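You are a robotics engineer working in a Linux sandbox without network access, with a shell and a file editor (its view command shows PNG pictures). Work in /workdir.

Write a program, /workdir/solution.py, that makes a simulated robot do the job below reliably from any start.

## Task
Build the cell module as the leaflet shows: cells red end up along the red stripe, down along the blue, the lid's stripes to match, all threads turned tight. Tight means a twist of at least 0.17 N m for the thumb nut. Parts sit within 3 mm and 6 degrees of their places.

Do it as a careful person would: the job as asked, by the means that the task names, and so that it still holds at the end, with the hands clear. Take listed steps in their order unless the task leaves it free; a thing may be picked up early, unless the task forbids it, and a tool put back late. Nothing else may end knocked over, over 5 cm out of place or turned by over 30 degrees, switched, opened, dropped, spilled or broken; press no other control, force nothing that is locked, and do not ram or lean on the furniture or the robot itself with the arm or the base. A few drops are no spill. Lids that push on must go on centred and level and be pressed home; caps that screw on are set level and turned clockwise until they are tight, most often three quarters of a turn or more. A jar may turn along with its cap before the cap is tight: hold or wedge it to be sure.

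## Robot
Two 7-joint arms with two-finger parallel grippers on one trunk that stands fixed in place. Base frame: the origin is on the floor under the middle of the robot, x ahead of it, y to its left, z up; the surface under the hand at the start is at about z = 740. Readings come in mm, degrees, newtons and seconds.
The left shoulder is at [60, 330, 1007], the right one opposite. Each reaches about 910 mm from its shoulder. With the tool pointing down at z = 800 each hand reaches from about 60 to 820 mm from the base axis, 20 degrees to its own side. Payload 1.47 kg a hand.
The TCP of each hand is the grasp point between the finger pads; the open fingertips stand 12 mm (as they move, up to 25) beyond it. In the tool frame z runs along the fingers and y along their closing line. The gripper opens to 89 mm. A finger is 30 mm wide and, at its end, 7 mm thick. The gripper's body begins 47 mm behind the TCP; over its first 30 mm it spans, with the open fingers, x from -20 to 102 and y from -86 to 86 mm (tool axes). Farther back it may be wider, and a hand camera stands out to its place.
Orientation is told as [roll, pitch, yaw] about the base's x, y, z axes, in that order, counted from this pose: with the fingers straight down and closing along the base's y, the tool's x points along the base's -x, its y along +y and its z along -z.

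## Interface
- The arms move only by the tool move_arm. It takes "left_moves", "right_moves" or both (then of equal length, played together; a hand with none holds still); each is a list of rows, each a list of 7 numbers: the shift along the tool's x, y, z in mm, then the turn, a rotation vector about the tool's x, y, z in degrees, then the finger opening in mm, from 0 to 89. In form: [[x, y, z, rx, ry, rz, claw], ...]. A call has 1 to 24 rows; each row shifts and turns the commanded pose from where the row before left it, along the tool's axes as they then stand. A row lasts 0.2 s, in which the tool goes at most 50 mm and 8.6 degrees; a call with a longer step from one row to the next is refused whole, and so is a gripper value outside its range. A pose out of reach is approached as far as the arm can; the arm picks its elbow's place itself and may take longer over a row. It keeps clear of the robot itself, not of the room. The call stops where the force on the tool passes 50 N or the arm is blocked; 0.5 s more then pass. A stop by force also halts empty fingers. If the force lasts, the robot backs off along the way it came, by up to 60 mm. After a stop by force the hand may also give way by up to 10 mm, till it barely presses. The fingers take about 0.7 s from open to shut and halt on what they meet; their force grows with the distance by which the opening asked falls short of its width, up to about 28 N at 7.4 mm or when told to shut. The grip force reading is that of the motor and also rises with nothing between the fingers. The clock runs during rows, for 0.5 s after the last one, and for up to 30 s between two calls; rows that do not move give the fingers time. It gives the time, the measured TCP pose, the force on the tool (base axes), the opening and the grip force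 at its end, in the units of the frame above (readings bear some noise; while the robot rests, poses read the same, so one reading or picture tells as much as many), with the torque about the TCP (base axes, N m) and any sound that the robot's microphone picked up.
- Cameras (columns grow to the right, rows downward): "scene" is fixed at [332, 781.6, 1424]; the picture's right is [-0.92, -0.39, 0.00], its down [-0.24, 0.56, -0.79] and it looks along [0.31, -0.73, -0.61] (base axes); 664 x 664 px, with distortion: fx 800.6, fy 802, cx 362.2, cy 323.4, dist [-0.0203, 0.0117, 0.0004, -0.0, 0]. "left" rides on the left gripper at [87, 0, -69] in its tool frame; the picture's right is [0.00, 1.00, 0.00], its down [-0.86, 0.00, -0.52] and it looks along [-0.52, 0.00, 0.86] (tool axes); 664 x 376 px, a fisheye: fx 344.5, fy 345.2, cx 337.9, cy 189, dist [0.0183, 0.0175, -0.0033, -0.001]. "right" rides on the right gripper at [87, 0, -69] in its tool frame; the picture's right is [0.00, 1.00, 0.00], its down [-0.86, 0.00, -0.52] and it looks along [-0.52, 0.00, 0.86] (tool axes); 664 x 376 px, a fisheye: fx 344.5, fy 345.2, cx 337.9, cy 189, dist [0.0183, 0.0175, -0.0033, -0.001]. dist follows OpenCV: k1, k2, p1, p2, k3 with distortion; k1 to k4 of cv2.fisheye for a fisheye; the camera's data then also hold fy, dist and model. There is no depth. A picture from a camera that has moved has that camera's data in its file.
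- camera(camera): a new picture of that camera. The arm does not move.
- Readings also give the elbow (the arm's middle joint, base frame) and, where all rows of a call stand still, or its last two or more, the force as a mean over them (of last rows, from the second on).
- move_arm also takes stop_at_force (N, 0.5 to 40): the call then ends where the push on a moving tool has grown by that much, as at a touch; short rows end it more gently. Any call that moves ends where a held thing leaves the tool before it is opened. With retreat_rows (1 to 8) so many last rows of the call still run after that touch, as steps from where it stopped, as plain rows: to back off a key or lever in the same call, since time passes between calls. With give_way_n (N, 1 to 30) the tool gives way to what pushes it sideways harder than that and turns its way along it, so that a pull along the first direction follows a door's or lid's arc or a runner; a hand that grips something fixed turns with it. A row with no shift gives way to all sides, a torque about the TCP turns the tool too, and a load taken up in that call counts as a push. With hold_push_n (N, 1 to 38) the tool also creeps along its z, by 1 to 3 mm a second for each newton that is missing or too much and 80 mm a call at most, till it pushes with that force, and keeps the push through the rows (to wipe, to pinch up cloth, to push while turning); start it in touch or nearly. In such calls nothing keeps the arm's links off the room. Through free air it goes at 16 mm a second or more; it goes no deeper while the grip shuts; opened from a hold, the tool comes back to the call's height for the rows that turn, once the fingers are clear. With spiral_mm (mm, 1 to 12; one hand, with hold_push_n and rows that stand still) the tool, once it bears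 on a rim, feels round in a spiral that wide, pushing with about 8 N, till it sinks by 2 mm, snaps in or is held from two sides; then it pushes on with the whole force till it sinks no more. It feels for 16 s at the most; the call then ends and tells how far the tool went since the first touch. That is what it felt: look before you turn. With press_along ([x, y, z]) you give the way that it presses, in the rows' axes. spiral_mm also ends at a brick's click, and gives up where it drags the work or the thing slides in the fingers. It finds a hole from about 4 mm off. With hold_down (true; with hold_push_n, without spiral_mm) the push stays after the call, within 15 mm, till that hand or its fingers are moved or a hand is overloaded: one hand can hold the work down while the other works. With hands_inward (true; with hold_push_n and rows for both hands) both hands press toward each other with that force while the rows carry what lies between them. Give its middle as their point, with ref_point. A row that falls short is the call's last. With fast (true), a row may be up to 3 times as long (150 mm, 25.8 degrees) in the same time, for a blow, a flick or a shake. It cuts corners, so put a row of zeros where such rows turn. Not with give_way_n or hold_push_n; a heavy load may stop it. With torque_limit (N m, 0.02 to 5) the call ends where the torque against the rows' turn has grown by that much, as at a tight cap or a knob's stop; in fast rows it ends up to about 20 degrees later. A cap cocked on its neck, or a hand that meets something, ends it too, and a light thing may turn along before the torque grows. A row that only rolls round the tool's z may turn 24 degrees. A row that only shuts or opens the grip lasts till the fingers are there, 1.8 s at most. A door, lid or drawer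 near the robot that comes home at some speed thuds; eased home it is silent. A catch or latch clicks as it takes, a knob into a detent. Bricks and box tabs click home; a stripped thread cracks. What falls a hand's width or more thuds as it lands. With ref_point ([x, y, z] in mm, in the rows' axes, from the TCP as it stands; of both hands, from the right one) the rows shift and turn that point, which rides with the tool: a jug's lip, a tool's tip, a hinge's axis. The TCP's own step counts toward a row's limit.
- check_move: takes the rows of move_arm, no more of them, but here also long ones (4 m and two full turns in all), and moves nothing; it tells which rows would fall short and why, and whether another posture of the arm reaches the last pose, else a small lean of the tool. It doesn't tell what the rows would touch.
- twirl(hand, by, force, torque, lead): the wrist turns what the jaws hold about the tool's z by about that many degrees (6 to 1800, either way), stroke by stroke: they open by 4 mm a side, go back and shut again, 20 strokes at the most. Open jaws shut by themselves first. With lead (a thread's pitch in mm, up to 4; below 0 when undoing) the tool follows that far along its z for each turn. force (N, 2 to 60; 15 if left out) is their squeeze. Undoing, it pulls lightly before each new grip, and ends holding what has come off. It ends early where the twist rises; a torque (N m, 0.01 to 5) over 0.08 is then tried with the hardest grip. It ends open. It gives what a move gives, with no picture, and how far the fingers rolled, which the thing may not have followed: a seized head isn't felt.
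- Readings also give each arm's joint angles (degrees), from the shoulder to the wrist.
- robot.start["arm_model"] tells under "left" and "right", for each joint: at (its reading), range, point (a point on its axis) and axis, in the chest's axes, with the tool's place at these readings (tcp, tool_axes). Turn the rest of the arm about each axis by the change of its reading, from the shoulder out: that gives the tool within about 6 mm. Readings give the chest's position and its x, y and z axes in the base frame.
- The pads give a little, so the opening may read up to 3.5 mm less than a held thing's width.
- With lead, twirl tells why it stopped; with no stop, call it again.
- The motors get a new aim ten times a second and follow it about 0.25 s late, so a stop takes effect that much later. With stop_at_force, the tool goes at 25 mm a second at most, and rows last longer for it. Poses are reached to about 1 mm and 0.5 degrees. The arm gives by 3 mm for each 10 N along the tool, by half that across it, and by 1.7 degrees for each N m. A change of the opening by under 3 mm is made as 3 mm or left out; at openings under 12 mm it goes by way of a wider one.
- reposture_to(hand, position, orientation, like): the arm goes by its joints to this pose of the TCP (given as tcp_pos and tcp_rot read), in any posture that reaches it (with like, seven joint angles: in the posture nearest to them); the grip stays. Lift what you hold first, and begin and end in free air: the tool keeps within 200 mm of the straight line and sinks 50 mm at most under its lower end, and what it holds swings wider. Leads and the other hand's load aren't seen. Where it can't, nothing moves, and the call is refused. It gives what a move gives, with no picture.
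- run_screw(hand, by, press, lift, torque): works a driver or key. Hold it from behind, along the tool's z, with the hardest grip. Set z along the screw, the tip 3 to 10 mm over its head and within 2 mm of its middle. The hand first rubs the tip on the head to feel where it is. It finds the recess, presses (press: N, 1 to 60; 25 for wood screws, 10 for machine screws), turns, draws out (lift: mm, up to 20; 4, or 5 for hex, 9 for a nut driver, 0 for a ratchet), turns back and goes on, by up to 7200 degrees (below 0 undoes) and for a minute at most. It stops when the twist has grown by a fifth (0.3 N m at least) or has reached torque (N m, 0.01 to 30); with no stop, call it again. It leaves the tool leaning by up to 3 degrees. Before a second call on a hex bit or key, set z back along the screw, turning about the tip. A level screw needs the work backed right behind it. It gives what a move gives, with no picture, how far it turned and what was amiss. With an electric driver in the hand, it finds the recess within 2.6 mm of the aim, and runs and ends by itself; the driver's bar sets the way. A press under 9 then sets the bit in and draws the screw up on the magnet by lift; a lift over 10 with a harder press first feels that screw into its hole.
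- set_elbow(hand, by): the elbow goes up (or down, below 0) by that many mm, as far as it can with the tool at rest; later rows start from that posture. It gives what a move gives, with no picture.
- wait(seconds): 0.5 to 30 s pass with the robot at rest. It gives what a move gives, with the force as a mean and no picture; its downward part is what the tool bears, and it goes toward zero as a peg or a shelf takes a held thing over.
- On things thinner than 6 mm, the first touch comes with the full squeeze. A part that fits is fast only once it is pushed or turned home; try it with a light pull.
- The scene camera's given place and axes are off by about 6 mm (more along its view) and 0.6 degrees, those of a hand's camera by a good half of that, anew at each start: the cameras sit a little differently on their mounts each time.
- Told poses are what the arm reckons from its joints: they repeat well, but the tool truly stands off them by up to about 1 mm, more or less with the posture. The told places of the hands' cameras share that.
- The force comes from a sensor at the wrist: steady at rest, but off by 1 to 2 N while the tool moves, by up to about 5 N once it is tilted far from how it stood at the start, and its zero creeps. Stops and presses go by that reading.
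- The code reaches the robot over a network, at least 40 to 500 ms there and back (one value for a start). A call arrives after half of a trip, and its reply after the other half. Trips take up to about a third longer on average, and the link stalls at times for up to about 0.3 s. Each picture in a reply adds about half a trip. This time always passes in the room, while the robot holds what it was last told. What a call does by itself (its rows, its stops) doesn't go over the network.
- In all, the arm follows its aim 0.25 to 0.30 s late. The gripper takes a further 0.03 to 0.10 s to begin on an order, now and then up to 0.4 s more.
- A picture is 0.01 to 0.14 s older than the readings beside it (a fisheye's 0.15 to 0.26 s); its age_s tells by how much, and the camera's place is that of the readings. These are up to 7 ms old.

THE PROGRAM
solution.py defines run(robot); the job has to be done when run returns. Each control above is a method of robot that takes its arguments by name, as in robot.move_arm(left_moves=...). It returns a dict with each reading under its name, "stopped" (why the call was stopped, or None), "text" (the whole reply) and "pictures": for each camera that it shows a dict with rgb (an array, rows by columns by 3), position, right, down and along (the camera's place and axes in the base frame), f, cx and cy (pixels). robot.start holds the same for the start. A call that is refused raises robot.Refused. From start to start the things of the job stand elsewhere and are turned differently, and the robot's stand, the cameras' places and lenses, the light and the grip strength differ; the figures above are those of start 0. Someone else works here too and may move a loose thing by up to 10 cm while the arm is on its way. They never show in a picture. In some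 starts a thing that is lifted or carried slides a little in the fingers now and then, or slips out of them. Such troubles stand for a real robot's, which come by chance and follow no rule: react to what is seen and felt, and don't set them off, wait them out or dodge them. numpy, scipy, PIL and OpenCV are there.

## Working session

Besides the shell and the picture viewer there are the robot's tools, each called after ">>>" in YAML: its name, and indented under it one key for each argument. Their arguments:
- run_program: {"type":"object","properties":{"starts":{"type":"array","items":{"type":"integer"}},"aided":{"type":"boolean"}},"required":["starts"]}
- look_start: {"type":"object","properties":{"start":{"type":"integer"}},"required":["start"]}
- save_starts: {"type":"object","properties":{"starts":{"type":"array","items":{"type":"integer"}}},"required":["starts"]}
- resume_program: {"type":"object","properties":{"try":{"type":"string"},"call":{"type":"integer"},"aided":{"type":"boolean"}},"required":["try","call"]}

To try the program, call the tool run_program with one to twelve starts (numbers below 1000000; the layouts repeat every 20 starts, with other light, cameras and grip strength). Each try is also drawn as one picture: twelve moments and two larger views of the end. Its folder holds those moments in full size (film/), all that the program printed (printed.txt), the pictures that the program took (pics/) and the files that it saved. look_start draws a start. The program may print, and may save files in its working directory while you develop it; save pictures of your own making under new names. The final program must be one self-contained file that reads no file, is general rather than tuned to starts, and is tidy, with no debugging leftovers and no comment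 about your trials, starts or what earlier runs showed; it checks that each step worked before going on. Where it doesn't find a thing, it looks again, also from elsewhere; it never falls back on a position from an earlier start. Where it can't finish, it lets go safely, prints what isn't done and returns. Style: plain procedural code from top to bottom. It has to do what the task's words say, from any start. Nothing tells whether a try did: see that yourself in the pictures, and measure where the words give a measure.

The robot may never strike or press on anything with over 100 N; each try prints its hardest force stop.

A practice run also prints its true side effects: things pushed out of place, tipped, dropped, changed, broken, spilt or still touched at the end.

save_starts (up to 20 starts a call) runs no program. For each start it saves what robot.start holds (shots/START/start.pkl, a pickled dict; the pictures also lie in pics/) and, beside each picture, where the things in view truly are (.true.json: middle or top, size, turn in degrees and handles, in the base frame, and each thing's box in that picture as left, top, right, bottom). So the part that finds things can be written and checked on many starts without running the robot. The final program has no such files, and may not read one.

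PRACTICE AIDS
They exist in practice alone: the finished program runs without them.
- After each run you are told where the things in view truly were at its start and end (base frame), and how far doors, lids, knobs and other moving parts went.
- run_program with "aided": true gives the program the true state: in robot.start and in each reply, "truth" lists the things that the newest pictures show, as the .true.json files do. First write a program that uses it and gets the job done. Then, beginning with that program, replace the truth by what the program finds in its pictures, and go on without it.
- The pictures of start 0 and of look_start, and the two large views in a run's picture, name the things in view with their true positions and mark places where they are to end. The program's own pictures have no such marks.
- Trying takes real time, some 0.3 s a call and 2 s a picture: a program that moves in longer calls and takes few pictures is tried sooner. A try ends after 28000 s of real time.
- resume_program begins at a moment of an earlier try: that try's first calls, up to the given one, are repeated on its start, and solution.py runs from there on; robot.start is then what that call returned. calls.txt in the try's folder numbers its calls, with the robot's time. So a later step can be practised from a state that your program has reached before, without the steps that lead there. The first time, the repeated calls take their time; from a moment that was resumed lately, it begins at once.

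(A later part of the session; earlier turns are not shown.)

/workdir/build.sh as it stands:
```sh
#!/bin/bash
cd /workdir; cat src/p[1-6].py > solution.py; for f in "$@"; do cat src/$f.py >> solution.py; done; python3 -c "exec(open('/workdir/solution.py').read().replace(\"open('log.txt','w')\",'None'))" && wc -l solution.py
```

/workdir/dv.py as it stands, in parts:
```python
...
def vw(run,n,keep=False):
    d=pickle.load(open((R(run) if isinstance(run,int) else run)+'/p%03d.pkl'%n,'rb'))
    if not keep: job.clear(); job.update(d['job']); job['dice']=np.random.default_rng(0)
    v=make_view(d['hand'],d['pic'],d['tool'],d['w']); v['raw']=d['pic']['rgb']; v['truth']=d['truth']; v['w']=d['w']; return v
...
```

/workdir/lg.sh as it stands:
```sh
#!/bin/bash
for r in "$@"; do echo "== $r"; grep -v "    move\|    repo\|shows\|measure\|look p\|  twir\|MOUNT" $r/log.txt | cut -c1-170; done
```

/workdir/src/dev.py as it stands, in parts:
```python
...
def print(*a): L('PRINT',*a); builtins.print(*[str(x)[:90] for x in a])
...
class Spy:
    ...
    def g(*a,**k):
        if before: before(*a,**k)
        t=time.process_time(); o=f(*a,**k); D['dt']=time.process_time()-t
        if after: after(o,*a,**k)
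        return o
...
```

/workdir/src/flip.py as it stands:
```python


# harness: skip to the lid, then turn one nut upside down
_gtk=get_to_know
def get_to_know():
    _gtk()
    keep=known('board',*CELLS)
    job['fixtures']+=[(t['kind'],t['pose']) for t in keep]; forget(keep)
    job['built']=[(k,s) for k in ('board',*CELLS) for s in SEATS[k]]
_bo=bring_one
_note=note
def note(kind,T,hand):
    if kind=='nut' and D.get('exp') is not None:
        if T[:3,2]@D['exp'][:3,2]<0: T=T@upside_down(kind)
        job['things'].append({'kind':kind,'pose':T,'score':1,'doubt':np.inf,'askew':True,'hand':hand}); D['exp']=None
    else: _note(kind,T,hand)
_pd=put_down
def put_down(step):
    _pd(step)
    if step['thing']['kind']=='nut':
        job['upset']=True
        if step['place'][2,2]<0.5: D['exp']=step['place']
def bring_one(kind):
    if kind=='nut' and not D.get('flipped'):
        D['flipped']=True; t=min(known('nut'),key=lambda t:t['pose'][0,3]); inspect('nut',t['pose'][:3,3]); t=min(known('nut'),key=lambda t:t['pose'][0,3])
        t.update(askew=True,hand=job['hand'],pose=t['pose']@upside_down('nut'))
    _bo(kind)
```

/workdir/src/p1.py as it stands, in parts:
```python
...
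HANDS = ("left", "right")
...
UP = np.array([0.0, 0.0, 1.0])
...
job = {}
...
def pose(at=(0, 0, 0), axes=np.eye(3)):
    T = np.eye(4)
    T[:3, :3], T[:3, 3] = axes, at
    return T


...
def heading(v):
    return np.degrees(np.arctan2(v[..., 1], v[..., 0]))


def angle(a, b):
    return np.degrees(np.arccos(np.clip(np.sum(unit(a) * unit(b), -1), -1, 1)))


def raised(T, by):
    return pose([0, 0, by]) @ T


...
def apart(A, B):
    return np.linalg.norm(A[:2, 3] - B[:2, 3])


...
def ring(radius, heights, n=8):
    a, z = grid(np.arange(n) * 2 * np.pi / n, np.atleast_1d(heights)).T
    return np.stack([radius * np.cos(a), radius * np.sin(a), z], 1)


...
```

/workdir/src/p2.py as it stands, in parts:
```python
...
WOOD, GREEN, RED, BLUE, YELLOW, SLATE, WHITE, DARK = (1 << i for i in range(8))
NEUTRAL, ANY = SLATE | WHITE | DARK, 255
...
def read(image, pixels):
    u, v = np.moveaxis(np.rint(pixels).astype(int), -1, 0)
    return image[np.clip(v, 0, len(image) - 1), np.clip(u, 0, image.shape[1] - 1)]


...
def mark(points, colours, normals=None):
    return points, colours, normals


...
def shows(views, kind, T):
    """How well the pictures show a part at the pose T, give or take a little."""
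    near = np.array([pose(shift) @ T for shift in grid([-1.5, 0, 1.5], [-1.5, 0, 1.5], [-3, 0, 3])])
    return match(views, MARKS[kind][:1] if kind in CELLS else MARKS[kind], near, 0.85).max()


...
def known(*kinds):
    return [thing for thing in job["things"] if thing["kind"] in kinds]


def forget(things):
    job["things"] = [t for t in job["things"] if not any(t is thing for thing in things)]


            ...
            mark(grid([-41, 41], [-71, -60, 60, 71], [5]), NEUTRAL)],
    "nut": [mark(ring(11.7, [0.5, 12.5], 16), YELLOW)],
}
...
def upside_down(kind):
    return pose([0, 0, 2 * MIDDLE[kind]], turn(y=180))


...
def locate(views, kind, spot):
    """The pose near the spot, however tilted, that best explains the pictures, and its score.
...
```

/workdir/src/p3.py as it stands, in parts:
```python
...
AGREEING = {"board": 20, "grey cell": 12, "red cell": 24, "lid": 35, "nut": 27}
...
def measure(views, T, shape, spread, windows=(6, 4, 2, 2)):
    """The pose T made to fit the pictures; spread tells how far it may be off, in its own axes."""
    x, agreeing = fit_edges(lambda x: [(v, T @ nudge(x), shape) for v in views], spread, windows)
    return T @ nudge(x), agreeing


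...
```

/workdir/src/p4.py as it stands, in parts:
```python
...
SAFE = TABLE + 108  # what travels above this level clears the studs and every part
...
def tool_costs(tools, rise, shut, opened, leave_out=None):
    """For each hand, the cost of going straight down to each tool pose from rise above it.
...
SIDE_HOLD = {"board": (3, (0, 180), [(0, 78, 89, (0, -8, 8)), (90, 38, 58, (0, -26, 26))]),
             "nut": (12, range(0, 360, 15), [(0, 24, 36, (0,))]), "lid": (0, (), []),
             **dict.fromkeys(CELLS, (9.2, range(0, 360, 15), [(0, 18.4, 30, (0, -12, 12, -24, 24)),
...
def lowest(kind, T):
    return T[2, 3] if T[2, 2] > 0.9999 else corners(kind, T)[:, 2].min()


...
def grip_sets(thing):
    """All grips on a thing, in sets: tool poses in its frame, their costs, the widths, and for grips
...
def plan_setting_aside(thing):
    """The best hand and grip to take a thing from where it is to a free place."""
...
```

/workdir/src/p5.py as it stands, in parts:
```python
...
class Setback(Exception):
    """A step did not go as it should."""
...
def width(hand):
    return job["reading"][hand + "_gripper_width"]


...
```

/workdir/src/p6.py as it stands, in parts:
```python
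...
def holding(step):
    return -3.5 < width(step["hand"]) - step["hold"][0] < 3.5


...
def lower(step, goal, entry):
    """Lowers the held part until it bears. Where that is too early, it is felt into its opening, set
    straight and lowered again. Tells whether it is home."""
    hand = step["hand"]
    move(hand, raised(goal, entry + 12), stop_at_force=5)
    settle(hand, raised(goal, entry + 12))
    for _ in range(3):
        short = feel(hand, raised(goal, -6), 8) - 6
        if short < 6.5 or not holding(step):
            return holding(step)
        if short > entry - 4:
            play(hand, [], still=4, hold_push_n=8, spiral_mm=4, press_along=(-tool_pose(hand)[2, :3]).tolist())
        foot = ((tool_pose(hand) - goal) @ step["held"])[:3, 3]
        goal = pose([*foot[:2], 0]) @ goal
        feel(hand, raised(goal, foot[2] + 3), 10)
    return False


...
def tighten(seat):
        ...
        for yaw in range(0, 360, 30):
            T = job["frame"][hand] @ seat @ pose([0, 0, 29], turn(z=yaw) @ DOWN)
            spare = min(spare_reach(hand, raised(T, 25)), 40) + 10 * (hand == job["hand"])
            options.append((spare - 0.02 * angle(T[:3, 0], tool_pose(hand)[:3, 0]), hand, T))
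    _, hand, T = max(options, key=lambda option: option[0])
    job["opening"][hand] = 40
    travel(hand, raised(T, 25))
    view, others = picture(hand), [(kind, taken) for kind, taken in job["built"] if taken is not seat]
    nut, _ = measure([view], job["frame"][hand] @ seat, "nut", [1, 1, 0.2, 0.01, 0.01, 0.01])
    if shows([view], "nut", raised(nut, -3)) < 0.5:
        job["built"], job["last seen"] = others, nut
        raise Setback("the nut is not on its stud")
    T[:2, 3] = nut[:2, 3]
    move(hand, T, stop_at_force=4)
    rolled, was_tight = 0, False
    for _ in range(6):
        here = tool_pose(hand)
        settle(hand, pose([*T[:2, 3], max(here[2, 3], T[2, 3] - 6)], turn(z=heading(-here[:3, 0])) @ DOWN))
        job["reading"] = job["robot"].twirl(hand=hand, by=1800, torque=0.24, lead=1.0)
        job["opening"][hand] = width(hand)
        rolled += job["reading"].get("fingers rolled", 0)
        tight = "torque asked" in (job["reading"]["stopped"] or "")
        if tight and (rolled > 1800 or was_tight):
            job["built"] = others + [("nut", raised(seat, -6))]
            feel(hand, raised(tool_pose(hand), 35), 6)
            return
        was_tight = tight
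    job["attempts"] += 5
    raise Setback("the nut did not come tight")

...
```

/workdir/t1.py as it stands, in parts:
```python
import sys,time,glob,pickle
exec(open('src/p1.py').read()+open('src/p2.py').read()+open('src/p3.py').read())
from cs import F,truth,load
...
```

```bash
cd /workdir && grep -n "twir" runs/014_start133/log.txt runs/013_start144/log.txt runs/013_start157/log.txt | cut -c1-220 | head -30; grep -n "measure.*nut" runs/013_start157/log.txt runs/013_start158/log.txt runs/012*/log.txt | cut -c1-170 | head -40
```

```text
runs/014_start133/log.txt:129:  304 #124     twir r 0 {'by': 1800} [648.6 -30.7 852. ] yaw 60 tilt 0.3 w 36.8 F [-0.1  0.2 -0.2] j3 -10  900.0
runs/014_start133/log.txt:132:  377 #127     twir r 0 {'by': 1800} [650.2 -30.7 848.9] yaw 40 tilt 1.1 w 35.6 F [-0.1  0.3 -0.3] j3 -20  1100.0
runs/014_start133/log.txt:134:  410 #129     twir r 0 {'by': 1800} [649.1 -29.5 847.8] yaw -158 tilt 0.7 w 36.0 F [-0.2  0.2 -0.4] j3 8 the twist at the wrist rose to the 182.0
runs/014_start133/log.txt:271:  655 #243     twir l 0 {'by': 1800} [649.5  92.5 847.3] yaw 180 tilt 0.2 w 13.2 F [ 0.  -0.3  0. ] j3 -15 the grip shut on nothing 480.0
runs/014_start133/log.txt:274:  678 #246     twir l 0 {'by': 1800} [650.8  91.5 843.1] yaw 170 tilt 0.3 w 5.6 F [0.2 0.  0.2] j3 -9 the grip shut on nothing 190.0
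runs/014_start133/log.txt:277:  748 #249     twir l 0 {'by': 1800} [650.7  91.4 843.7] yaw 63 tilt 0.1 w 12.8 F [-0.1 -0.1  0.2] j3 19 it turns too hard, or the strokes  421.0
runs/014_start133/log.txt:279:  818 #251     twir l 0 {'by': 1800} [650.   91.3 845. ] yaw -16 tilt 0.9 w 12.8 F [ 0.2 -0.2  0.1] j3 36  1160.0
runs/014_start133/log.txt:282:  884 #254     twir l 0 {'by': 1800} [649.8  91.8 844.2] yaw 125 tilt 0.4 w 12.8 F [-0.1 -0.2  0. ] j3 11 it turns too hard, or the strokes  551.0
runs/014_start133/log.txt:284:  912 #256     twir l 0 {'by': 1800} [650.3  90.4 844.4] yaw 98 tilt 0.3 w 12.8 F [-0.1 -0.3  0.2] j3 16 it turns too hard, or the strokes  167.0
runs/013_start144/log.txt:524: 1047 #439     twir r 0 {'by': 1800} [600.3 -31.5 850.2] yaw 59 tilt 0.7 w 36.8 F [0.1 0.1 0.4] j3 -10  930.0
runs/013_start144/log.txt:526: 1109 #441     twir r 0 {'by': 1800} [599.5 -31.7 847.8] yaw 28 tilt 0.5 w 36.8 F [-0.4 -0.1  0.1] j3 -21  930.0
runs/013_start144/log.txt:529: 1146 #444     twir r 0 {'by': 1800} [600.  -31.9 847.2] yaw 113 tilt 0.6 w 35.7 F [0.  0.3 0.3] j3 -6 the twist at the wrist rose to the 310.0
runs/013_start157/log.txt:320:  564 #253     twir r 0 {'by': 1800} [649.9 -31.1 848.1] yaw 38 tilt 0.7 w 36.0 F [0.8 0.5 0.2] j3 -19  920.0
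runs/013_start157/log.txt:323:  627 #256     twir r 0 {'by': 1800} [649.3 -30.9 846. ] yaw 38 tilt 0.5 w 36.0 F [0.7 0.2 0.4] j3 -21  900.0
runs/013_start157/log.txt:325:  671 #258     twir r 0 {'by': 1800} [648.8 -30.8 845. ] yaw -168 tilt 0.4 w 36.7 F [0.6 0.  0.1] j3 6 the twist at the wrist rose to the 363.0
runs/013_start157/log.txt:359:  780 #285     twir l 0 {'by': 1800} [651.   91.  849.2] yaw -30 tilt 0.3 w 36.7 F [ 0.4 -0.9  0. ] j3 43  1200.0
runs/013_start157/log.txt:361:  856 #287     twir l 0 {'by': 1800} [650.2  91.9 846.9] yaw 115 tilt 0.4 w 35.6 F [ 0.5 -1.1  0. ] j3 13 the twist at the wrist rose to the 968.0
runs/013_start157/log.txt:296:  472 #233   measure p52 nut [ 436.7 -186.1  740.     0.    -0.     0. ] [46] err [-0.3 -0.1  0.5] tilt 0
runs/013_start157/log.txt:299:  478 #236   measure p53 nut [ 436.8 -186.1  739.9   -0.     0.    -0. ] [44, 45] err [-0.2 -0.1  0.4] tilt 0
runs/013_start157/log.txt:317:  502 #251   measure p55 nut [650.5 -28.9 821.    0.    0.   -0.6] [31] err [ 0.5  2.1 -2.5] tilt 0
runs/013_start157/log.txt:331:  676 #261   measure p56 nut [ 805.4 -211.7  740.    -0.     0.    -0. ] [39] err [-0.6  2.3  0.5] tilt 0
runs/013_start157/log.txt:334:  681 #264   measure p57 nut [ 806.  -212.3  739.    -0.     0.    -0. ] [25, 37] err [-0.   1.7 -0.5] tilt 0
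runs/013_start157/log.txt:354:  711 #281   measure p59 nut [651.9  89.4 822.7   0.    0.    0.5] [30] err [ 0.9 -1.6 -0.8] tilt 0
runs/013_start158/log.txt:292:  387 #229   measure p52 nut [ 299.8 -302.   740.     0.    -0.     0. ] [43] err [-1.2  0.   0.5] tilt 0
runs/013_start158/log.txt:295:  392 #232   measure p53 nut [ 299.9 -302.7  742.4   -0.    -0.    -0. ] [42, 37] err [-1.1 -0.7  2.9] tilt 0
runs/013_start158/log.txt:314:  414 #248   measure p55 nut [548.6  -8.6 824.1   0.    0.   -0.2] [41] err [-0.4 -0.6  0.6] tilt 0
runs/013_start158/log.txt:375:  652 #302   measure p76 nut [ 490.2 -463.9  740.     0.     0.    -0. ] [41] err [-1.8  0.1  0.5] tilt 0
runs/013_start158/log.txt:378:  656 #305   measure p77 nut [ 490.7 -464.7  742.3   -0.    -0.     0. ] [42, 38] err [-1.3 -0.7  2.8] tilt 0
runs/013_start158/log.txt:395:  676 #319   measure p79 nut [ 548.3 -130.7  824.1    0.     0.    -0.2] [38] err [-1.7  0.3  0.6] tilt 0
runs/012_start120/log.txt:439:  761 #356   measure p79 nut [ 404.7 -163.6  740.     0.     0.     0. ] [43] err [0.7 0.4 0.5] tilt 0
runs/012_start120/log.txt:442:  767 #359   measure p80 nut [ 404.3 -164.2  741.7   -0.     0.    -0. ] [45, 42] err [ 0.3 -0.2  2.2] tilt 0
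runs/012_start120/log.txt:460:  796 #374   measure p82 nut [650.3  16.8 822.6  -0.    0.   -0.1] [31] err [ 0.3 -2.2 -0.9] tilt 0
runs/012_start120/log.txt:477:  959 #387   measure p83 nut [553.1 110.8 740.   -0.   -0.   -0. ] [44] err [ 0.1 -1.2  0.5] tilt 0
runs/012_start120/log.txt:480:  965 #390   measure p84 nut [553.1 110.9 740.3  -0.   -0.    0. ] [43, 41] err [ 0.1 -1.1  0.8] tilt 0
runs/012_start120/log.txt:499:  993 #406   measure p86 nut [651.1 140.8 822.6  -0.    0.   -0.1] [43] err [ 1.1 -1.2 -0.9] tilt 0
runs/012_start122/log.txt:427:  672 #348   measure p78 nut [ 785.  -399.7  740.     0.     0.     0. ] [27] err [-1.  -0.7  0.5] tilt 0
runs/012_start122/log.txt:430:  677 #351   measure p79 nut [ 785.2 -399.4  740.5    0.     0.     0. ] [31, 38] err [-0.8 -0.4  1. ] tilt 0
runs/012_start122/log.txt:447:  703 #365   measure p81 nut [649.6  42.1 821.6   0.    0.   -0.1] [36] err [ 0.6  1.1 -1.9] tilt 0
runs/012_start122/log.txt:464:  871 #378   measure p82 nut [780.4 -79.3 740.   -0.    0.   -0. ] [43] err [-0.6 -0.3  0.5] tilt 0
runs/012_start122/log.txt:467:  876 #381   measure p83 nut [780.5 -78.9 741.4  -0.    0.    0. ] [43, 34] err [-0.5  0.1  1.9] tilt 0
runs/012_start122/log.txt:485:  898 #396   measure p85 nut [648.3 -81.7 823.1   0.    0.   -0.2] [35] err [-0.7 -0.7 -0.4] tilt 0
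```

```bash
cd /workdir && python3 - <<'E'
import re
p='src/p2.py'; s=open(p).read()
s=s.replace('''    "nut": [mark(ring(11.7, [0.5, 12.5], 16), YELLOW)],''','''    "nut": [mark(ring(10.8, [2, 11], 16), YELLOW), mark(ring(1.5, 13), ANY - YELLOW, [UP]),
            mark(ring(1.5, 0), ANY - YELLOW, [-UP])],''')
open(p,'w').write(s)
p='src/p6.py'; s=open(p).read()
s=s.replace('''            return holding(step)
''','''            return holding(step) and short > -4.5
''')
s=s.replace('''    nut, _ = measure([view], job["frame"][hand] @ seat, "nut", [1, 1, 0.2, 0.01, 0.01, 0.01])
    if shows([view], "nut", raised(nut, -3)) < 0.5:
''','''    nut, agreeing = measure([view], job["frame"][hand] @ seat, "nut", [1, 1, 2, 0.01, 0.01, 0.01])
    if shows([view], "nut", nut) < 0.5 or agreeing[0] < 0.7 * AGREEING["nut"]:
''')
s=s.replace('''        rolled += job["reading"].get("fingers rolled", 0)
''','''        if width(hand) < 28:
            job["built"], job["last seen"] = others, nut
            raise Setback("the nut has left its stud")
        rolled += job["reading"].get("fingers rolled", 0)
''')
open(p,'w').write(s)
E
./build.sh dev flip
```

```text
1529 solution.py
```

>>> run_program:
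  starts: [133]
  aided: true

```text
start 133: the program ran to its end; ended at 599 s after 158 calls; force stops 0; side effects: none; picture: runs/015_start133/film.png
truly, at the start (base frame, mm): battery cell middle [723.0, 461.0, 772.0], turned -10.0 degrees; battery cell middle [571.0, 265.0, 778.0], turned -82.0 degrees; battery cell middle [577.0, 226.0, 778.0], turned -82.0 degrees; battery cell middle [542.0, 30.0, 772.0], turned 8.0 degrees; battery cell middle [618.0, 312.0, 778.0], turned -82.0 degrees; battery cell middle [748.0, 269.0, 772.0], turned -170.0 degrees; battery cell middle [628.0, 233.0, 778.0], turned -82.0 degrees; battery cell middle [786.0, -9.0, 772.0], turned 35.0 degrees; protection board middle [614.0, -175.0, 766.0], turned -66.0 degrees; contact lid middle [758.0, -202.0, 752.0], turned -86.0 degrees; thumb nut middle [531.0, -226.0, 746.0], turned 36.0 degrees; thumb nut middle [445.0, -87.0, 746.0], turned -98.0 degrees; cell block middle [600.0, 249.0, 751.0], turned -82.0 degrees; board rest middle [614.0, -175.0, 748.0], turned -66.0 degrees
truly, at the end (base frame, mm): battery cell middle [723.0, 461.0, 772.0], turned -10.0 degrees; battery cell middle [571.0, 265.0, 778.0], turned -82.0 degrees; battery cell middle [577.0, 226.0, 778.0], turned -82.0 degrees; battery cell middle [542.0, 30.0, 772.0], turned 8.0 degrees; battery cell middle [618.0, 312.0, 778.0], turned -82.0 degrees; battery cell middle [748.0, 269.0, 772.0], turned -170.0 degrees; battery cell middle [628.0, 233.0, 778.0], turned -82.0 degrees; battery cell middle [786.0, -9.0, 772.0], turned 35.0 degrees; protection board middle [614.0, -175.0, 766.0], turned -66.0 degrees; contact lid middle [650.0, 30.0, 824.0], turned -89.0 degrees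; thumb nut middle [650.0, 91.0, 824.0], turned 10.0 degrees; thumb nut middle [650.0, -31.0, 824.0], turned -118.0 degrees; cell block middle [600.0, 249.0, 751.0], turned -82.0 degrees; scrap tray middle [590.0, -700.0, 754.0], turned -90.0 degrees
setback: stopped in row 3 (right hand): the held thing left the tool; the commanded pose i
the cell module is built
built 12 cpu 9
```

```bash
cd /workdir && ./lg.sh runs/015_start133 | head -70; grep -n "twir" runs/015_start133/log.txt | cut -c1-200
```

```text
== runs/015_start133
   70 #31 KNOWN {'board': '1', 'grey cell': '4', 'red cell': '4', 'lid': '1', 'nut': '2'} [('leaflet', [841.0, 24.0, -3.0]), ('board rest', [614.0, -181.0, 26.0]), ('cell
   70 #31 TAKE lid  right [ 758.  -201.3  740. ] tilt 10 cost 29 (16, 34, 26)
  109 #50   LETGO short 0.9
  114 #54 INSPECT nut [442.8 -87.2 740. ]
  138 #67   STANDS True
  138 #67   inspected {'nut': '2'} built 10
  138 #67   plan aside nut [444.8 -86.3 753. ] cost 375 2.4s
  138 #67 TAKE nut ASKEW right [444.8 -86.3 753. ] tilt 25 cost 375 (24, 36, 36)
  156 #77 RECOVER
  161 #80 SEARCH nut 1 [430.8 -82.6 870.1]
  168 #83   strays p23 [] {'nut': '2'}
  168 #83 INSPECT nut [444.5 -85.1 740. ]
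  189 #95   STANDS True
  189 #95   inspected {'nut': '2'} built 10
  189 #95 TAKE nut  right [445.1 -86.5 740. ] tilt 0 cost 11 (24, 40, 32)
  219 #111   LETGO short 1.1
  400 #127 TAKE nut  right [ 529.5 -227.2  740. ] tilt 10 cost 17 (24, 40, 32)
  424 #142   LETGO short 0.9
  599 #158 PRINT the cell module is built
126:  290 #121     twir r 0 {'by': 1800} [649.5 -30.6 850.6] yaw 60 tilt 0.6 w 36.0 F [-0.2  0.  -0.3] j3 -10  900.0
128:  352 #123     twir r 0 {'by': 1800} [649.5 -30.7 849. ] yaw 40 tilt 0.5 w 36.0 F [-0.2  0.3 -0.3] j3 -20  920.0
131:  398 #126     twir r 0 {'by': 1800} [648.9 -29.9 848.5] yaw -166 tilt 0.2 w 36.8 F [-0.2  0.2 -0.4] j3 7 the twist at the wrist rose to the 362.0
162:  504 #151     twir l 0 {'by': 1800} [649.3  92.5 847.5] yaw -21 tilt 0.8 w 36.0 F [ 0.1 -0.3  0. ] j3 43  1190.0
165:  567 #154     twir l 0 {'by': 1800} [650.3  91.5 845.6] yaw -21 tilt 0.4 w 36.8 F [ 0.  -0.2  0. ] j3 38  900.0
166:  589 #155     twir l 0 {'by': 1800} [650.3  92.1 845.5] yaw 53 tilt 0.2 w 35.6 F [-0.1 -0.2  0.2] j3 25 the twist at the wrist rose to the 83.0
```

```bash
cd /workdir && sed -n '/plan aside nut/,/SEARCH nut/p' runs/015_start133/log.txt | cut -c1-200 | head -30;  sed -n '/plan aside nut/,/INSPECT nut/p' runs/014_start133/log.txt | cut -c1-200 | head -24
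```

```text
  138 #67   plan aside nut [444.8 -86.3 753. ] cost 375 2.4s
  138 #67 TAKE nut ASKEW right [444.8 -86.3 753. ] tilt 25 cost 375 (24, 36, 36)
  142 #68     move r 5  [431.9 -82.8 869.7] yaw -15 tilt 25.2 w 36.0 F [-0.2  0.2 -0.2] j3 43  
  144 #69     move r 3  [432.3 -82.9 831.3] yaw -15 tilt 25.0 w 36.0 F [-0.1  0.  -0.3] j3 43  
  145 #70     move r 3  [432.3 -83.  831.5] yaw -15 tilt 25.0 w 36.0 F [-0.1  0.1 -0.2] j3 43  
  148 #71     move r 3 {'stop_a': 4} [431.  -82.4 796. ] yaw -15 tilt 25.0 w 36.0 F [-0.2  0.1 -0.3] j3 40  
  149 #72     move r 3  [431.8 -82.8 795.9] yaw -16 tilt 25.0 w 36.0 F [-0.2  0.2 -0.2] j3 40  
  150 #73     move r 3  [431.6 -82.8 797.1] yaw -15 tilt 25.0 w 36.0 F [-0.2  0.2 -0.2] j3 40  
  152 #74     move r 1 {'stop_a': 3} [431.8 -82.6 768.4] yaw -15 tilt 24.9 w 35.6 F [-0.5 -0.2  0.7] j3 37 the force on the tool changed by a 
  154 #75     move r 3  [431.6 -82.8 770.6] yaw -15 tilt 25.0 w 36.0 F [-0.1  0.3 -0.2] j3 37  
  155 #76     move r 3  [431.6 -82.7 770.6] yaw -15 tilt 25.0 w 24.0 F [ 0.1  0.3 -0.1] j3 37  
  156 #77     move r 5  [431.3 -82.8 870.1] yaw -15 tilt 24.9 w 0.0 F [-0.5 -0.1 -0.5] j3 44 the held thing left the tool; the  
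  156 #77 PRINT setback: stopped in row 3 (right hand): the held thing left the tool; the commanded pose is now the measured one
  156 #77 RECOVER
  158 #78     move r 3  [430.8 -82.6 870.1] yaw -15 tilt 24.9 w 8.0 F [-0.1  0.3 -0.4] j3 44  
  159 #79     move r 1 {'stop_a': 15} [430.1 -82.1 887.9] yaw -15 tilt 24.9 w 8.0 F [-0.1  0.3 -0.2] j3 43  
  161 #80     move r 3  [431.9 -83.7 887.9] yaw -15 tilt 24.9 w 8.0 F [ 0.   0.2 -0.2] j3 43  
  161 #80 SEARCH nut 1 [430.8 -82.6 870.1]
  139 #67   plan aside nut [445.  -86.2 753. ] cost 375 3.1s
  139 #67 TAKE nut ASKEW right [445.  -86.2 753. ] tilt 25 cost 375 (24, 36, 36)
  144 #68     move r 5  [431.7 -82.8 869.2] yaw -15 tilt 24.8 w 36.0 F [-0.1  0.3 -0.2] j3 42  
  146 #69     move r 3  [431.6 -82.4 830.9] yaw -15 tilt 25.2 w 36.0 F [-0.1  0.3 -0.3] j3 42  
  147 #70     move r 3  [432.4 -83.3 831.1] yaw -15 tilt 25.2 w 36.0 F [ 0.   0.2 -0.2] j3 42  
  150 #71     move r 3 {'stop_a': 4} [431.2 -82.7 797. ] yaw -15 tilt 24.7 w 36.0 F [-0.2  0.3 -0.1] j3 39  
  151 #72     move r 3  [432.2 -82.9 795.6] yaw -15 tilt 25.2 w 36.0 F [-0.2  0.2 -0.2] j3 39  
  152 #73     move r 3  [432.3 -82.6 797.2] yaw -15 tilt 24.8 w 36.0 F [-0.1  0.1 -0.2] j3 39  
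  154 #74     move r 1 {'stop_a': 3} [431.7 -82.  768.4] yaw -15 tilt 25.2 w 36.0 F [-0.5  0.   0.5] j3 36 the force on the tool changed by a 
  156 #75     move r 3  [431.8 -82.2 770.6] yaw -15 tilt 25.2 w 36.0 F [-0.1  0.2 -0.3] j3 36  
  157 #76     move r 3  [431.8 -82.1 770.5] yaw -15 tilt 25.2 w 24.0 F [-0.3  0.2 -0.4] j3 36  
  159 #77     move r 5  [432.4 -82.1 877.9] yaw -15 tilt 25.2 w 24.0 F [-0.1  0.2 -0.7] j3 42  
  159 #77 PUT [436.8  25.6 753.7] part tilt 90
  164 #78     move r 24  [428.6   2.1 915. ] yaw -160 tilt 50.3 w 24.0 F [-0.2  0.2 -0.9] j3 38  
  168 #79     move r 13  [427.7  40.7 932.8] yaw 121 tilt 64.9 w 24.0 F [-0.1  0.2 -0.9] j3 23  
  170 #80     move r 5  [428.   40.7 836.6] yaw 120 tilt 64.7 w 24.0 F [-0.2  0.1 -1.1] j3 23  
  172 #81     move r 4 {'stop_a': 4} [428.3  41.3 788.4] yaw 120 tilt 64.7 w 24.0 F [-0.2  0.1 -0.9] j3 21  
  174 #82     move r 1 {'stop_a': 1.5} [428.5  40.  765.1] yaw 120 tilt 64.9 w 23.6 F [-0.2  0.1 -0.9] j3 22 the force on the tool changed by a 
  174 #82   LETGO short -2.5
  176 #83     move r 3  [428.4  40.1 765. ] yaw 120 tilt 64.9 w 35.6 F [-0.3  0.1 -0.5] j3 22  
  178 #84     move r 1 {'stop_a': 6} [427.9  40.2 795.2] yaw 120 tilt 64.9 w 35.6 F [-0.2  0.  -0.4] j3 22  
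  180 #85     move r 6  [428.6  40.8 930.7] yaw 120 tilt 64.8 w 59.6 F [-0.1  0.  -0.4] j3 25  
  180 #85 SEARCH nut 1 [436.8  25.6 753.7]
  184 #86     move r 15  [463.8  12.2 969.9] yaw 153 tilt 0.4 w 88.8 F [ 0.   0.1 -0.1] j3 41  
```

```bash
cd /workdir && python3 - <<'E'
p='src/flip.py'; s=open(p).read()
s=s.replace('''    if kind=='nut' and not D.get('flipped'):
        D['flipped']=True; t=''','''    if kind=='nut' and not D.get('flipped') and D.get('n_flip',0)<3:
        D['n_flip']=D.get('n_flip',0)+1; t=''')
s=s.replace('''        if step['place'][2,2]<0.5: D['exp']=step['place']''','''        if step['place'][2,2]<0.5 and not D.get('flipped'): D['exp']=step['place']; D['flipped']=True''')
open(p,'w').write(s)
E
./build.sh dev flip
```

```text
1529 solution.py
```

>>> run_program:
  starts: [133]
  aided: true

```text
start 133: the program ran to its end; ended at 724 s after 220 calls; force stops 0; side effects: none; picture: runs/016_start133/film.png
truly, at the start (base frame, mm): battery cell middle [723.0, 461.0, 772.0], turned -10.0 degrees; battery cell middle [571.0, 265.0, 778.0], turned -82.0 degrees; battery cell middle [577.0, 226.0, 778.0], turned -82.0 degrees; battery cell middle [542.0, 30.0, 772.0], turned 8.0 degrees; battery cell middle [618.0, 312.0, 778.0], turned -82.0 degrees; battery cell middle [748.0, 269.0, 772.0], turned -170.0 degrees; battery cell middle [628.0, 233.0, 778.0], turned -82.0 degrees; battery cell middle [786.0, -9.0, 772.0], turned 35.0 degrees; protection board middle [614.0, -175.0, 766.0], turned -66.0 degrees; contact lid middle [758.0, -202.0, 752.0], turned -86.0 degrees; thumb nut middle [531.0, -226.0, 746.0], turned 36.0 degrees; thumb nut middle [445.0, -87.0, 746.0], turned -98.0 degrees; cell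 block middle [600.0, 249.0, 751.0], turned -82.0 degrees; board rest middle [614.0, -175.0, 748.0], turned -66.0 degrees
truly, at the end (base frame, mm): battery cell middle [723.0, 461.0, 772.0], turned -10.0 degrees; battery cell middle [571.0, 265.0, 778.0], turned -82.0 degrees; battery cell middle [577.0, 226.0, 778.0], turned -82.0 degrees; battery cell middle [542.0, 30.0, 772.0], turned 8.0 degrees; battery cell middle [618.0, 312.0, 778.0], turned -82.0 degrees; battery cell middle [748.0, 269.0, 772.0], turned -170.0 degrees; battery cell middle [628.0, 233.0, 778.0], turned -82.0 degrees; battery cell middle [786.0, -9.0, 772.0], turned 35.0 degrees; protection board middle [614.0, -175.0, 766.0], turned -66.0 degrees; contact lid middle [651.0, 30.0, 824.0], turned -90.0 degrees; thumb nut middle [650.0, 91.0, 824.0], turned 10.0 degrees; thumb nut middle [650.0, -31.0, 824.0], turned -93.0 degrees; cell block middle [600.0, 249.0, 751.0], turned -82.0 degrees; scrap tray middle [590.0, -700.0, 754.0], turned -90.0 degrees
setback: stopped in row 5 (right hand): the held thing left the tool; the commanded pose i
the cell module is built
built 12 cpu 14
```

```bash
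cd /workdir && ./lg.sh runs/016_start133 | head -70; grep -n "twir\|measure.*nut" runs/016_start133/log.txt | cut -c1-200
```

```text
== runs/016_start133
   70 #31 KNOWN {'board': '1', 'grey cell': '4', 'red cell': '4', 'lid': '1', 'nut': '2'} [('leaflet', [841.0, 24.0, -3.0]), ('board rest', [618.0, -179.0, 21.0]), ('cell
   70 #31 TAKE lid  right [ 758.  -200.7  740. ] tilt 10 cost 29 (16, 34, 26)
  107 #48   LETGO short 1.5
  111 #52 INSPECT nut [443.8 -87.6 740. ]
  136 #65   STANDS True
  136 #65   inspected {'nut': '2'} built 10
  136 #65   plan aside nut [445.2 -86.6 753. ] cost 379 2.8s
  136 #65 TAKE nut ASKEW right [445.2 -86.6 753. ] tilt 25 cost 379 (24, 36, 36)
  154 #74 PUT [436.8  25.6 752.4] part tilt 90
  169 #79   LETGO short -1.3
  175 #82 SEARCH nut 1 [436.8  25.6 752.4]
  178 #84   strays p23 [] {'nut': '2'}
  178 #84 INSPECT nut [435.5  21.  740. ]
  199 #96   STANDS False
  199 #96   LOCATE p29 6 nut [438.5  21.4 753. ] tilt 90 yaw -62 score 0.89 err [-1.5  2.4  1. ] tilt 90 0.4s
  199 #96   inspected {'nut': '2*'} built 10
  199 #96   plan aside nut [435.4  27.1 752.9] cost 61 1.7s
  199 #96 TAKE nut ASKEW right [435.4  27.1 752.9] tilt 3 cost 61 (24, 36, 36)
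  217 #104 PUT [485.6 -96.8 752.4] part tilt 90
  227 #108   LETGO short 0.2
  232 #111 SEARCH nut 1 [485.6 -96.8 752.4]
  234 #113   strays p30 [[477.0, -97.0]] {'nut': '1'}
  234 #113 INSPECT nut [477.5 -97.3 755. ]
  255 #125   STANDS False
  255 #125   LOCATE p36 6 nut [477.2 -96.5 752.9] tilt 88 yaw 31 score 0.87 err [0.2 1.5 0.9] tilt 90 0.4s
  255 #125   inspected {'nut': '2*'} built 10
  255 #125   plan aside nut [471.6 -99.9 752.7] cost 62 1.7s
  255 #125 TAKE nut ASKEW right [471.6 -99.9 752.7] tilt 4 cost 62 (24, 36, 36)
  277 #135 RECOVER
  281 #138 SEARCH nut 1 [477.9 -97.3 874.1]
  284 #140   strays p37 [] {'nut': '1'}
  289 #142   strays p38 [] {'nut': '2'}
  289 #142 INSPECT nut [ 446.9 -185.1  740. ]
  314 #155   STANDS True
  314 #155   inspected {'nut': '2'} built 10
  314 #155 TAKE nut  right [ 446.9 -186.4  740. ] tilt 0 cost 11 (24, 40, 32)
  345 #172   LETGO short 1.6
  517 #185 TAKE nut  right [ 529.5 -225.5  740. ] tilt 10 cost 16 (24, 40, 32)
  544 #201   LETGO short 1.3
  724 #220 PRINT the cell module is built
57:  136 #65   measure p22 nut [444.4 -85.9 740.3  -0.   -0.    0. ] [43, 53, 42, 43, 52, 42] err [-0.6  1.1  0.8] tilt 0
92:  199 #96   measure p29 nut [438.2  21.3 740.2  -0.   -0.    0. ] [22, 17, 16, 18, 14, 10] err [-1.8  2.3 -5.3] tilt 90
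125:  255 #125   measure p36 nut [477.7 -97.8 740.5  -0.   -0.   -0. ] [16, 13, 19, 15, 18, 14] err [ 0.7  0.2 -5. ] tilt 90
159:  314 #155   measure p44 nut [ 446.6 -185.7  740.4    0.    -0.    -0. ] [46, 55, 38, 43, 50, 40] err [-0.4  1.3  0.9] tilt 0
168:  324 #158   measure p45 nut [ 447.  -185.5  740.    -0.     0.    -0. ] [44] err [0.  1.5 0.5] tilt 0
171:  328 #161   measure p46 nut [ 446.8 -186.4  742.1   -0.    -0.     0. ] [44, 42] err [-0.2  0.6  2.6] tilt 0
177:  337 #167   measure p47 nut [648.6 -27.7 871.3   0.1  -0.4   0.3] [33] err [-0.5  1.3  1.8] tilt 0
190:  352 #178   measure p49 nut [649.7 -29.6 825.9   0.    0.    0.2] [38] err [-0.3  0.4  2.4] tilt 0
193:  415 #180     twir r 0 {'by': 1800} [648.7 -30.2 850.5] yaw 30 tilt 0.7 w 36.0 F [-0.4  0.3 -0.4] j3 101  960.0
195:  478 #182     twir r 0 {'by': 1800} [648.7 -30.4 848.2] yaw 30 tilt 0.3 w 36.0 F [-0.2  0.2 -0.4] j3 100  900.0
197:  514 #184     twir r 0 {'by': 1800} [649.3 -29.7 847.6] yaw 98 tilt 0.6 w 36.8 F [-0.4  0.2 -0.4] j3 104 the twist at the wrist rose to the 308.0
203:  521 #187   measure p50 nut [ 530.6 -224.5  740.    -0.     0.    -0. ] [43] err [-0.4  1.5  0.5] tilt 0
206:  526 #190   measure p51 nut [ 530.9 -224.2  741.5   -0.    -0.    -0. ] [43, 39] err [-0.1  1.8  2. ] tilt 0
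212:  535 #196   measure p52 nut [648.7  93.3 870.1  -0.    0.    0.3] [26] err [-0.3  1.3  1.6] tilt 0
227:  559 #209   measure p54 nut [650.2  92.  823.4  -0.   -0.   -0.2] [38] err [ 1.2  1.  -0.1] tilt 0
230:  626 #211     twir l 0 {'by': 1800} [649.8  91.6 848.7] yaw -20 tilt 0.6 w 36.0 F [ 0.  -0.2  0. ] j3 42  1190.0
233:  689 #214     twir l 0 {'by': 1800} [650.9  91.3 847.3] yaw -20 tilt 1.0 w 36.8 F [ 0.  -0.3  0. ] j3 38  900.0
236:  715 #217     twir l 0 {'by': 1800} [650.7  92.5 847. ] yaw 53 tilt 0.4 w 36.8 F [ 0.  -0.5  0.1] j3 25 the twist at the wrist rose to the 83.0
```

```bash
cd /workdir && cat > c3.py <<'E'
exec(open('dv.py').read())
vs=[vw('runs/016_start133',n) for n in range(24,30)]
spot=np.array([438,21,752.])
forget([t for t in known('nut') if apart(t['pose'],pose(spot))<30])
T,sc=locate(vs,'nut',spot)
job['overview']=vs
for TT in (T,T@upside_down('nut')):
    thing={'kind':'nut','pose':TT,'askew':True,'score':1,'hand':'right'}
    job['things'].append(thing)
    print('axis',TT[:3,2]*100)
    kind='nut'; options=[]
    for poses, costs, hold, lying in grip_sets(thing):
        tools = TT @ poses
        slant = np.degrees(np.arcsin(np.clip(abs(tools[:, 2, 1]), 0, 1)))
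        fit = np.flatnonzero(slant < 40)
        takes = tool_costs(tools[fit], SAFE - lowest(kind, TT), *hold[:2], thing)
        for hand in HANDS:
            total = takes[hand] + (costs + 0.4 * slant)[fit] + 5 * (hand != job["hand"])
            options += [(cost,hand,angle(g[:3,2],-UP),angle((TT@g)[:3,2],-UP),heading(-(TT@g)[:3,0]),s) for cost,g,s in zip(total,poses[fit],slant[fit]) if cost<600]
    options.sort()
    print([np.round([o[0],*o[2:]]).tolist()+[o[1]] for o in options if o[2]<50][:8])
    print([np.round([o[0],*o[2:]]).tolist()+[o[1]] for o in options if o[2]>=50][:4])
    s=plan_setting_aside(thing); print(s['cost'],s['hand'],s['place'][:3,3],s['place'][2,2])
    forget([thing])
E
python3 c3.py
```

```text
axis [ 44.7 -89.4   0.9]
[[11.0, 45.0, 45.0, -61.0, 2.0, 'right'], [12.0, 35.0, 55.0, -60.0, 2.0, 'right'], [16.0, 25.0, 65.0, -59.0, 2.0, 'right'], [34.0, 35.0, 55.0, -81.0, 13.0, 'right'], [35.0, 45.0, 46.0, -76.0, 13.0, 'right'], [43.0, 45.0, 46.0, -76.0, 13.0, 'left'], [274.0, 25.0, 65.0, -89.0, 13.0, 'right'], [286.0, 45.0, 45.0, 119.0, 2.0, 'right']]
[[6.0, 90.0, 2.0, -63.0, 2.0, 'right'], [6.0, 90.0, 2.0, 117.0, 2.0, 'right'], [7.0, 105.0, 16.0, -64.0, 2.0, 'right'], [7.0, 105.0, 16.0, 116.0, 2.0, 'right']]
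59.090959903777296 right [ 446.3 -118.3  752.4] 2.220446049250313e-16
axis [-44.7  89.4  -0.9]
[[10.0, 45.0, 46.0, 114.0, 2.0, 'right'], [11.0, 35.0, 56.0, 114.0, 2.0, 'right'], [24.0, 25.0, 66.0, 112.0, 2.0, 'right'], [31.0, 45.0, 47.0, 129.0, 13.0, 'right'], [32.0, 35.0, 57.0, 134.0, 13.0, 'right'], [333.0, 25.0, 66.0, 143.0, 13.0, 'right'], [349.0, 45.0, 52.0, 142.0, 28.0, 'right'], [353.0, 35.0, 60.0, 151.0, 28.0, 'right']]
[[6.0, 90.0, 2.0, -63.0, 2.0, 'right'], [6.0, 90.0, 2.0, 117.0, 2.0, 'right'], [7.0, 75.0, 16.0, -64.0, 2.0, 'right'], [7.0, 75.0, 16.0, 116.0, 2.0, 'right']]
59.0909599037773 right [ 446.3 -118.3  752.4] 2.2204460492503123e-16
```

```bash
cd /workdir && sed -i 's/"nut": (12, range(0, 360, 15), \[(0, 24, 36, (0,))\])/"nut": (12, range(0, 360, 15), [(0, 24, 36, (0, -7.5, 7.5))])/' src/p4.py && grep -n '"nut": (12' src/p4.py && python3 c3.py && ./build.sh dev flip
```

```text
134:             "nut": (12, range(0, 360, 15), [(0, 24, 36, (0, -7.5, 7.5))]), "lid": (0, (), []),
axis [ 44.7 -89.4   0.9]
[[11.0, 45.0, 45.0, -61.0, 2.0, 'right'], [12.0, 35.0, 55.0, -60.0, 2.0, 'right'], [13.0, 45.0, 45.0, -61.0, 2.0, 'right'], [13.0, 45.0, 45.0, -61.0, 2.0, 'right'], [14.0, 35.0, 55.0, -60.0, 2.0, 'right'], [15.0, 35.0, 55.0, -60.0, 2.0, 'right'], [16.0, 25.0, 65.0, -59.0, 2.0, 'right'], [18.0, 25.0, 65.0, -59.0, 2.0, 'right']]
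[[6.0, 90.0, 2.0, -63.0, 2.0, 'right'], [6.0, 90.0, 2.0, 117.0, 2.0, 'right'], [7.0, 105.0, 16.0, -64.0, 2.0, 'right'], [7.0, 105.0, 16.0, 116.0, 2.0, 'right']]
29.091504767282284 right [ 440.  -120.   740.4] 1.0
axis [-44.7  89.4  -0.9]
[[10.0, 45.0, 46.0, 114.0, 2.0, 'right'], [11.0, 35.0, 56.0, 114.0, 2.0, 'right'], [13.0, 45.0, 46.0, 114.0, 2.0, 'right'], [13.0, 45.0, 46.0, 114.0, 2.0, 'right'], [14.0, 35.0, 56.0, 114.0, 2.0, 'right'], [14.0, 35.0, 56.0, 114.0, 2.0, 'right'], [24.0, 25.0, 66.0, 112.0, 2.0, 'right'], [26.0, 25.0, 66.0, 112.0, 2.0, 'right']]
[[6.0, 90.0, 2.0, -63.0, 2.0, 'right'], [6.0, 90.0, 2.0, 117.0, 2.0, 'right'], [7.0, 75.0, 16.0, -64.0, 2.0, 'right'], [7.0, 75.0, 16.0, 116.0, 2.0, 'right']]
31.033984638617433 right [ 440.  -120.   740.4] 1.0
1529 solution.py
```

>>> run_program:
  starts: [133,158]
  aided: true

```text
start 133: the program ran to its end; ended at 1375 s after 662 calls; force stops 0; side effects: none; picture: runs/017_start133/film.png
truly, at the start (base frame, mm): battery cell middle [723.0, 461.0, 772.0], turned -10.0 degrees; battery cell middle [571.0, 265.0, 778.0], turned -82.0 degrees; battery cell middle [577.0, 226.0, 778.0], turned -82.0 degrees; battery cell middle [542.0, 30.0, 772.0], turned 8.0 degrees; battery cell middle [618.0, 312.0, 778.0], turned -82.0 degrees; battery cell middle [748.0, 269.0, 772.0], turned -170.0 degrees; battery cell middle [628.0, 233.0, 778.0], turned -82.0 degrees; battery cell middle [786.0, -9.0, 772.0], turned 35.0 degrees; protection board middle [614.0, -175.0, 766.0], turned -66.0 degrees; contact lid middle [758.0, -202.0, 752.0], turned -86.0 degrees; thumb nut middle [531.0, -226.0, 746.0], turned 36.0 degrees; thumb nut middle [445.0, -87.0, 746.0], turned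 -98.0 degrees; cell block middle [600.0, 249.0, 751.0], turned -82.0 degrees; board rest middle [614.0, -175.0, 748.0], turned -66.0 degrees
truly, at the end (base frame, mm): battery cell middle [723.0, 461.0, 772.0], turned -10.0 degrees; battery cell middle [571.0, 265.0, 778.0], turned -82.0 degrees; battery cell middle [577.0, 226.0, 778.0], turned -82.0 degrees; battery cell middle [542.0, 30.0, 772.0], turned 8.0 degrees; battery cell middle [618.0, 312.0, 778.0], turned -82.0 degrees; battery cell middle [748.0, 269.0, 772.0], turned -170.0 degrees; battery cell middle [628.0, 233.0, 778.0], turned -82.0 degrees; battery cell middle [786.0, -9.0, 772.0], turned 35.0 degrees; protection board middle [614.0, -175.0, 766.0], turned -66.0 degrees; contact lid middle [650.0, 31.0, 824.0], turned -90.0 degrees; thumb nut middle [650.0, -31.0, 824.0], turned 9.0 degrees; thumb nut middle [440.0, 0.0, 746.0], turned 21.0 degrees; cell block middle [600.0, 249.0, 751.0], turned -82.0 degrees; scrap tray middle [590.0, -700.0, 754.0], turned -90.0 degrees
setback: the nut has slid in the fingers
setback: stopped in row 7 (right hand): the held thing left the tool; the commanded pose i
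setback: the nut is not between the fingers
setback: the nut has slid in the fingers
setback: the nut is not on its stud
setback: the nut has slid in the fingers
setback: the nut is not between the fingers
setback: the nut is not between the fingers
setback: the nut is not between the fingers
setback: the nut did not go into its place
setback: the nut is not between the fingers
setback: the nut is not between the fingers
setback: the nut is not between the fingers
setback: the nut is not between the fingers
setback: the nut is not between the fingers
setback: stopped in row 14 (left hand): the held thing left the tool; the commanded pose i
setback: the nut is not between the fingers
setback: the nut is not between the fingers
setback: the nut did not go into its place
not done: nut, tightening
built 11 cpu 21

start 158: the program crashed; ended at 142 s after 70 calls; force stops 0; side effects: none; picture: runs/017_start158/film.png
truly, at the start (base frame, mm): battery cell middle [464.0, 204.0, 772.0], turned 13.0 degrees; battery cell middle [510.0, 168.0, 778.0], turned -69.0 degrees; battery cell middle [525.0, 131.0, 778.0], turned -69.0 degrees; battery cell middle [374.0, -180.0, 772.0], turned 16.0 degrees; battery cell middle [544.0, 225.0, 778.0], turned -69.0 degrees; battery cell middle [702.0, 185.0, 772.0], turned 29.0 degrees; battery cell middle [573.0, 150.0, 778.0], turned -69.0 degrees; battery cell middle [697.0, 33.0, 772.0], turned 44.0 degrees; protection board middle [461.0, -224.0, 766.0], turned -71.0 degrees; contact lid middle [652.0, -283.0, 752.0], turned -85.0 degrees; thumb nut middle [492.0, -464.0, 746.0], turned -62.0 degrees; thumb nut middle [301.0, -302.0, 746.0], turned -24.0 degrees; board rest middle [461.0, -224.0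, 748.0], turned -71.0 degrees; cell block middle [542.0, 159.0, 751.0], turned -69.0 degrees; cell frame middle [550.0, -70.0, 788.0], turned -90.0 degrees
truly, at the end (base frame, mm): battery cell middle [464.0, 204.0, 772.0], turned 13.0 degrees; battery cell middle [510.0, 168.0, 778.0], turned -69.0 degrees; battery cell middle [525.0, 131.0, 778.0], turned -69.0 degrees; battery cell middle [374.0, -180.0, 772.0], turned 16.0 degrees; battery cell middle [544.0, 225.0, 778.0], turned -69.0 degrees; battery cell middle [702.0, 185.0, 772.0], turned 29.0 degrees; battery cell middle [573.0, 150.0, 778.0], turned -69.0 degrees; battery cell middle [697.0, 33.0, 772.0], turned 44.0 degrees; protection board middle [461.0, -224.0, 766.0], turned -71.0 degrees; contact lid middle [549.0, -70.0, 824.0], turned -90.0 degrees; thumb nut middle [492.0, -464.0, 746.0], turned -62.0 degrees; thumb nut middle [301.0, -302.0, 746.0], turned -24.0 degrees; board rest middle [461.0, -224.0, 748.0], turned -71.0 degrees; cell frame middle [550.0, -70.0, 788.0], turned -90.0 degrees; cell block middle [542.0, 159.0, 751.0], turned -69.0 degrees
setback: the right hand fell short
Traceback (most recent call last):
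  File "solution.py", line 1500, in run
    try: _run(Spy(robot))
         ~~~~^^^^^^^^^^^^
  File "solution.py", line 1429, in run
    next_step()
    ~~~~~~~~~^^
  File "solution.py", line 1409, in next_step
    bring_one(undone()[0])
    ~~~~~~~~~^^^^^^^^^^^^^
  File "solution.py", line 1527, in bring_one
    D['n_flip']=D.get('n_flip',0)+1; t=min(known('nut'),key=lambda t:t['pose'][0,3]); inspect('nut',t['pose'][:3,3]); t=min(known('nut'),key=lambda t:t['pose'][0,3])
                                       ~~~^^^^^^^^^^^^^^^^^^^^^^^^^^^^^^^^^^^^^^^^^^
ValueError: min() iterable argument is empty
```

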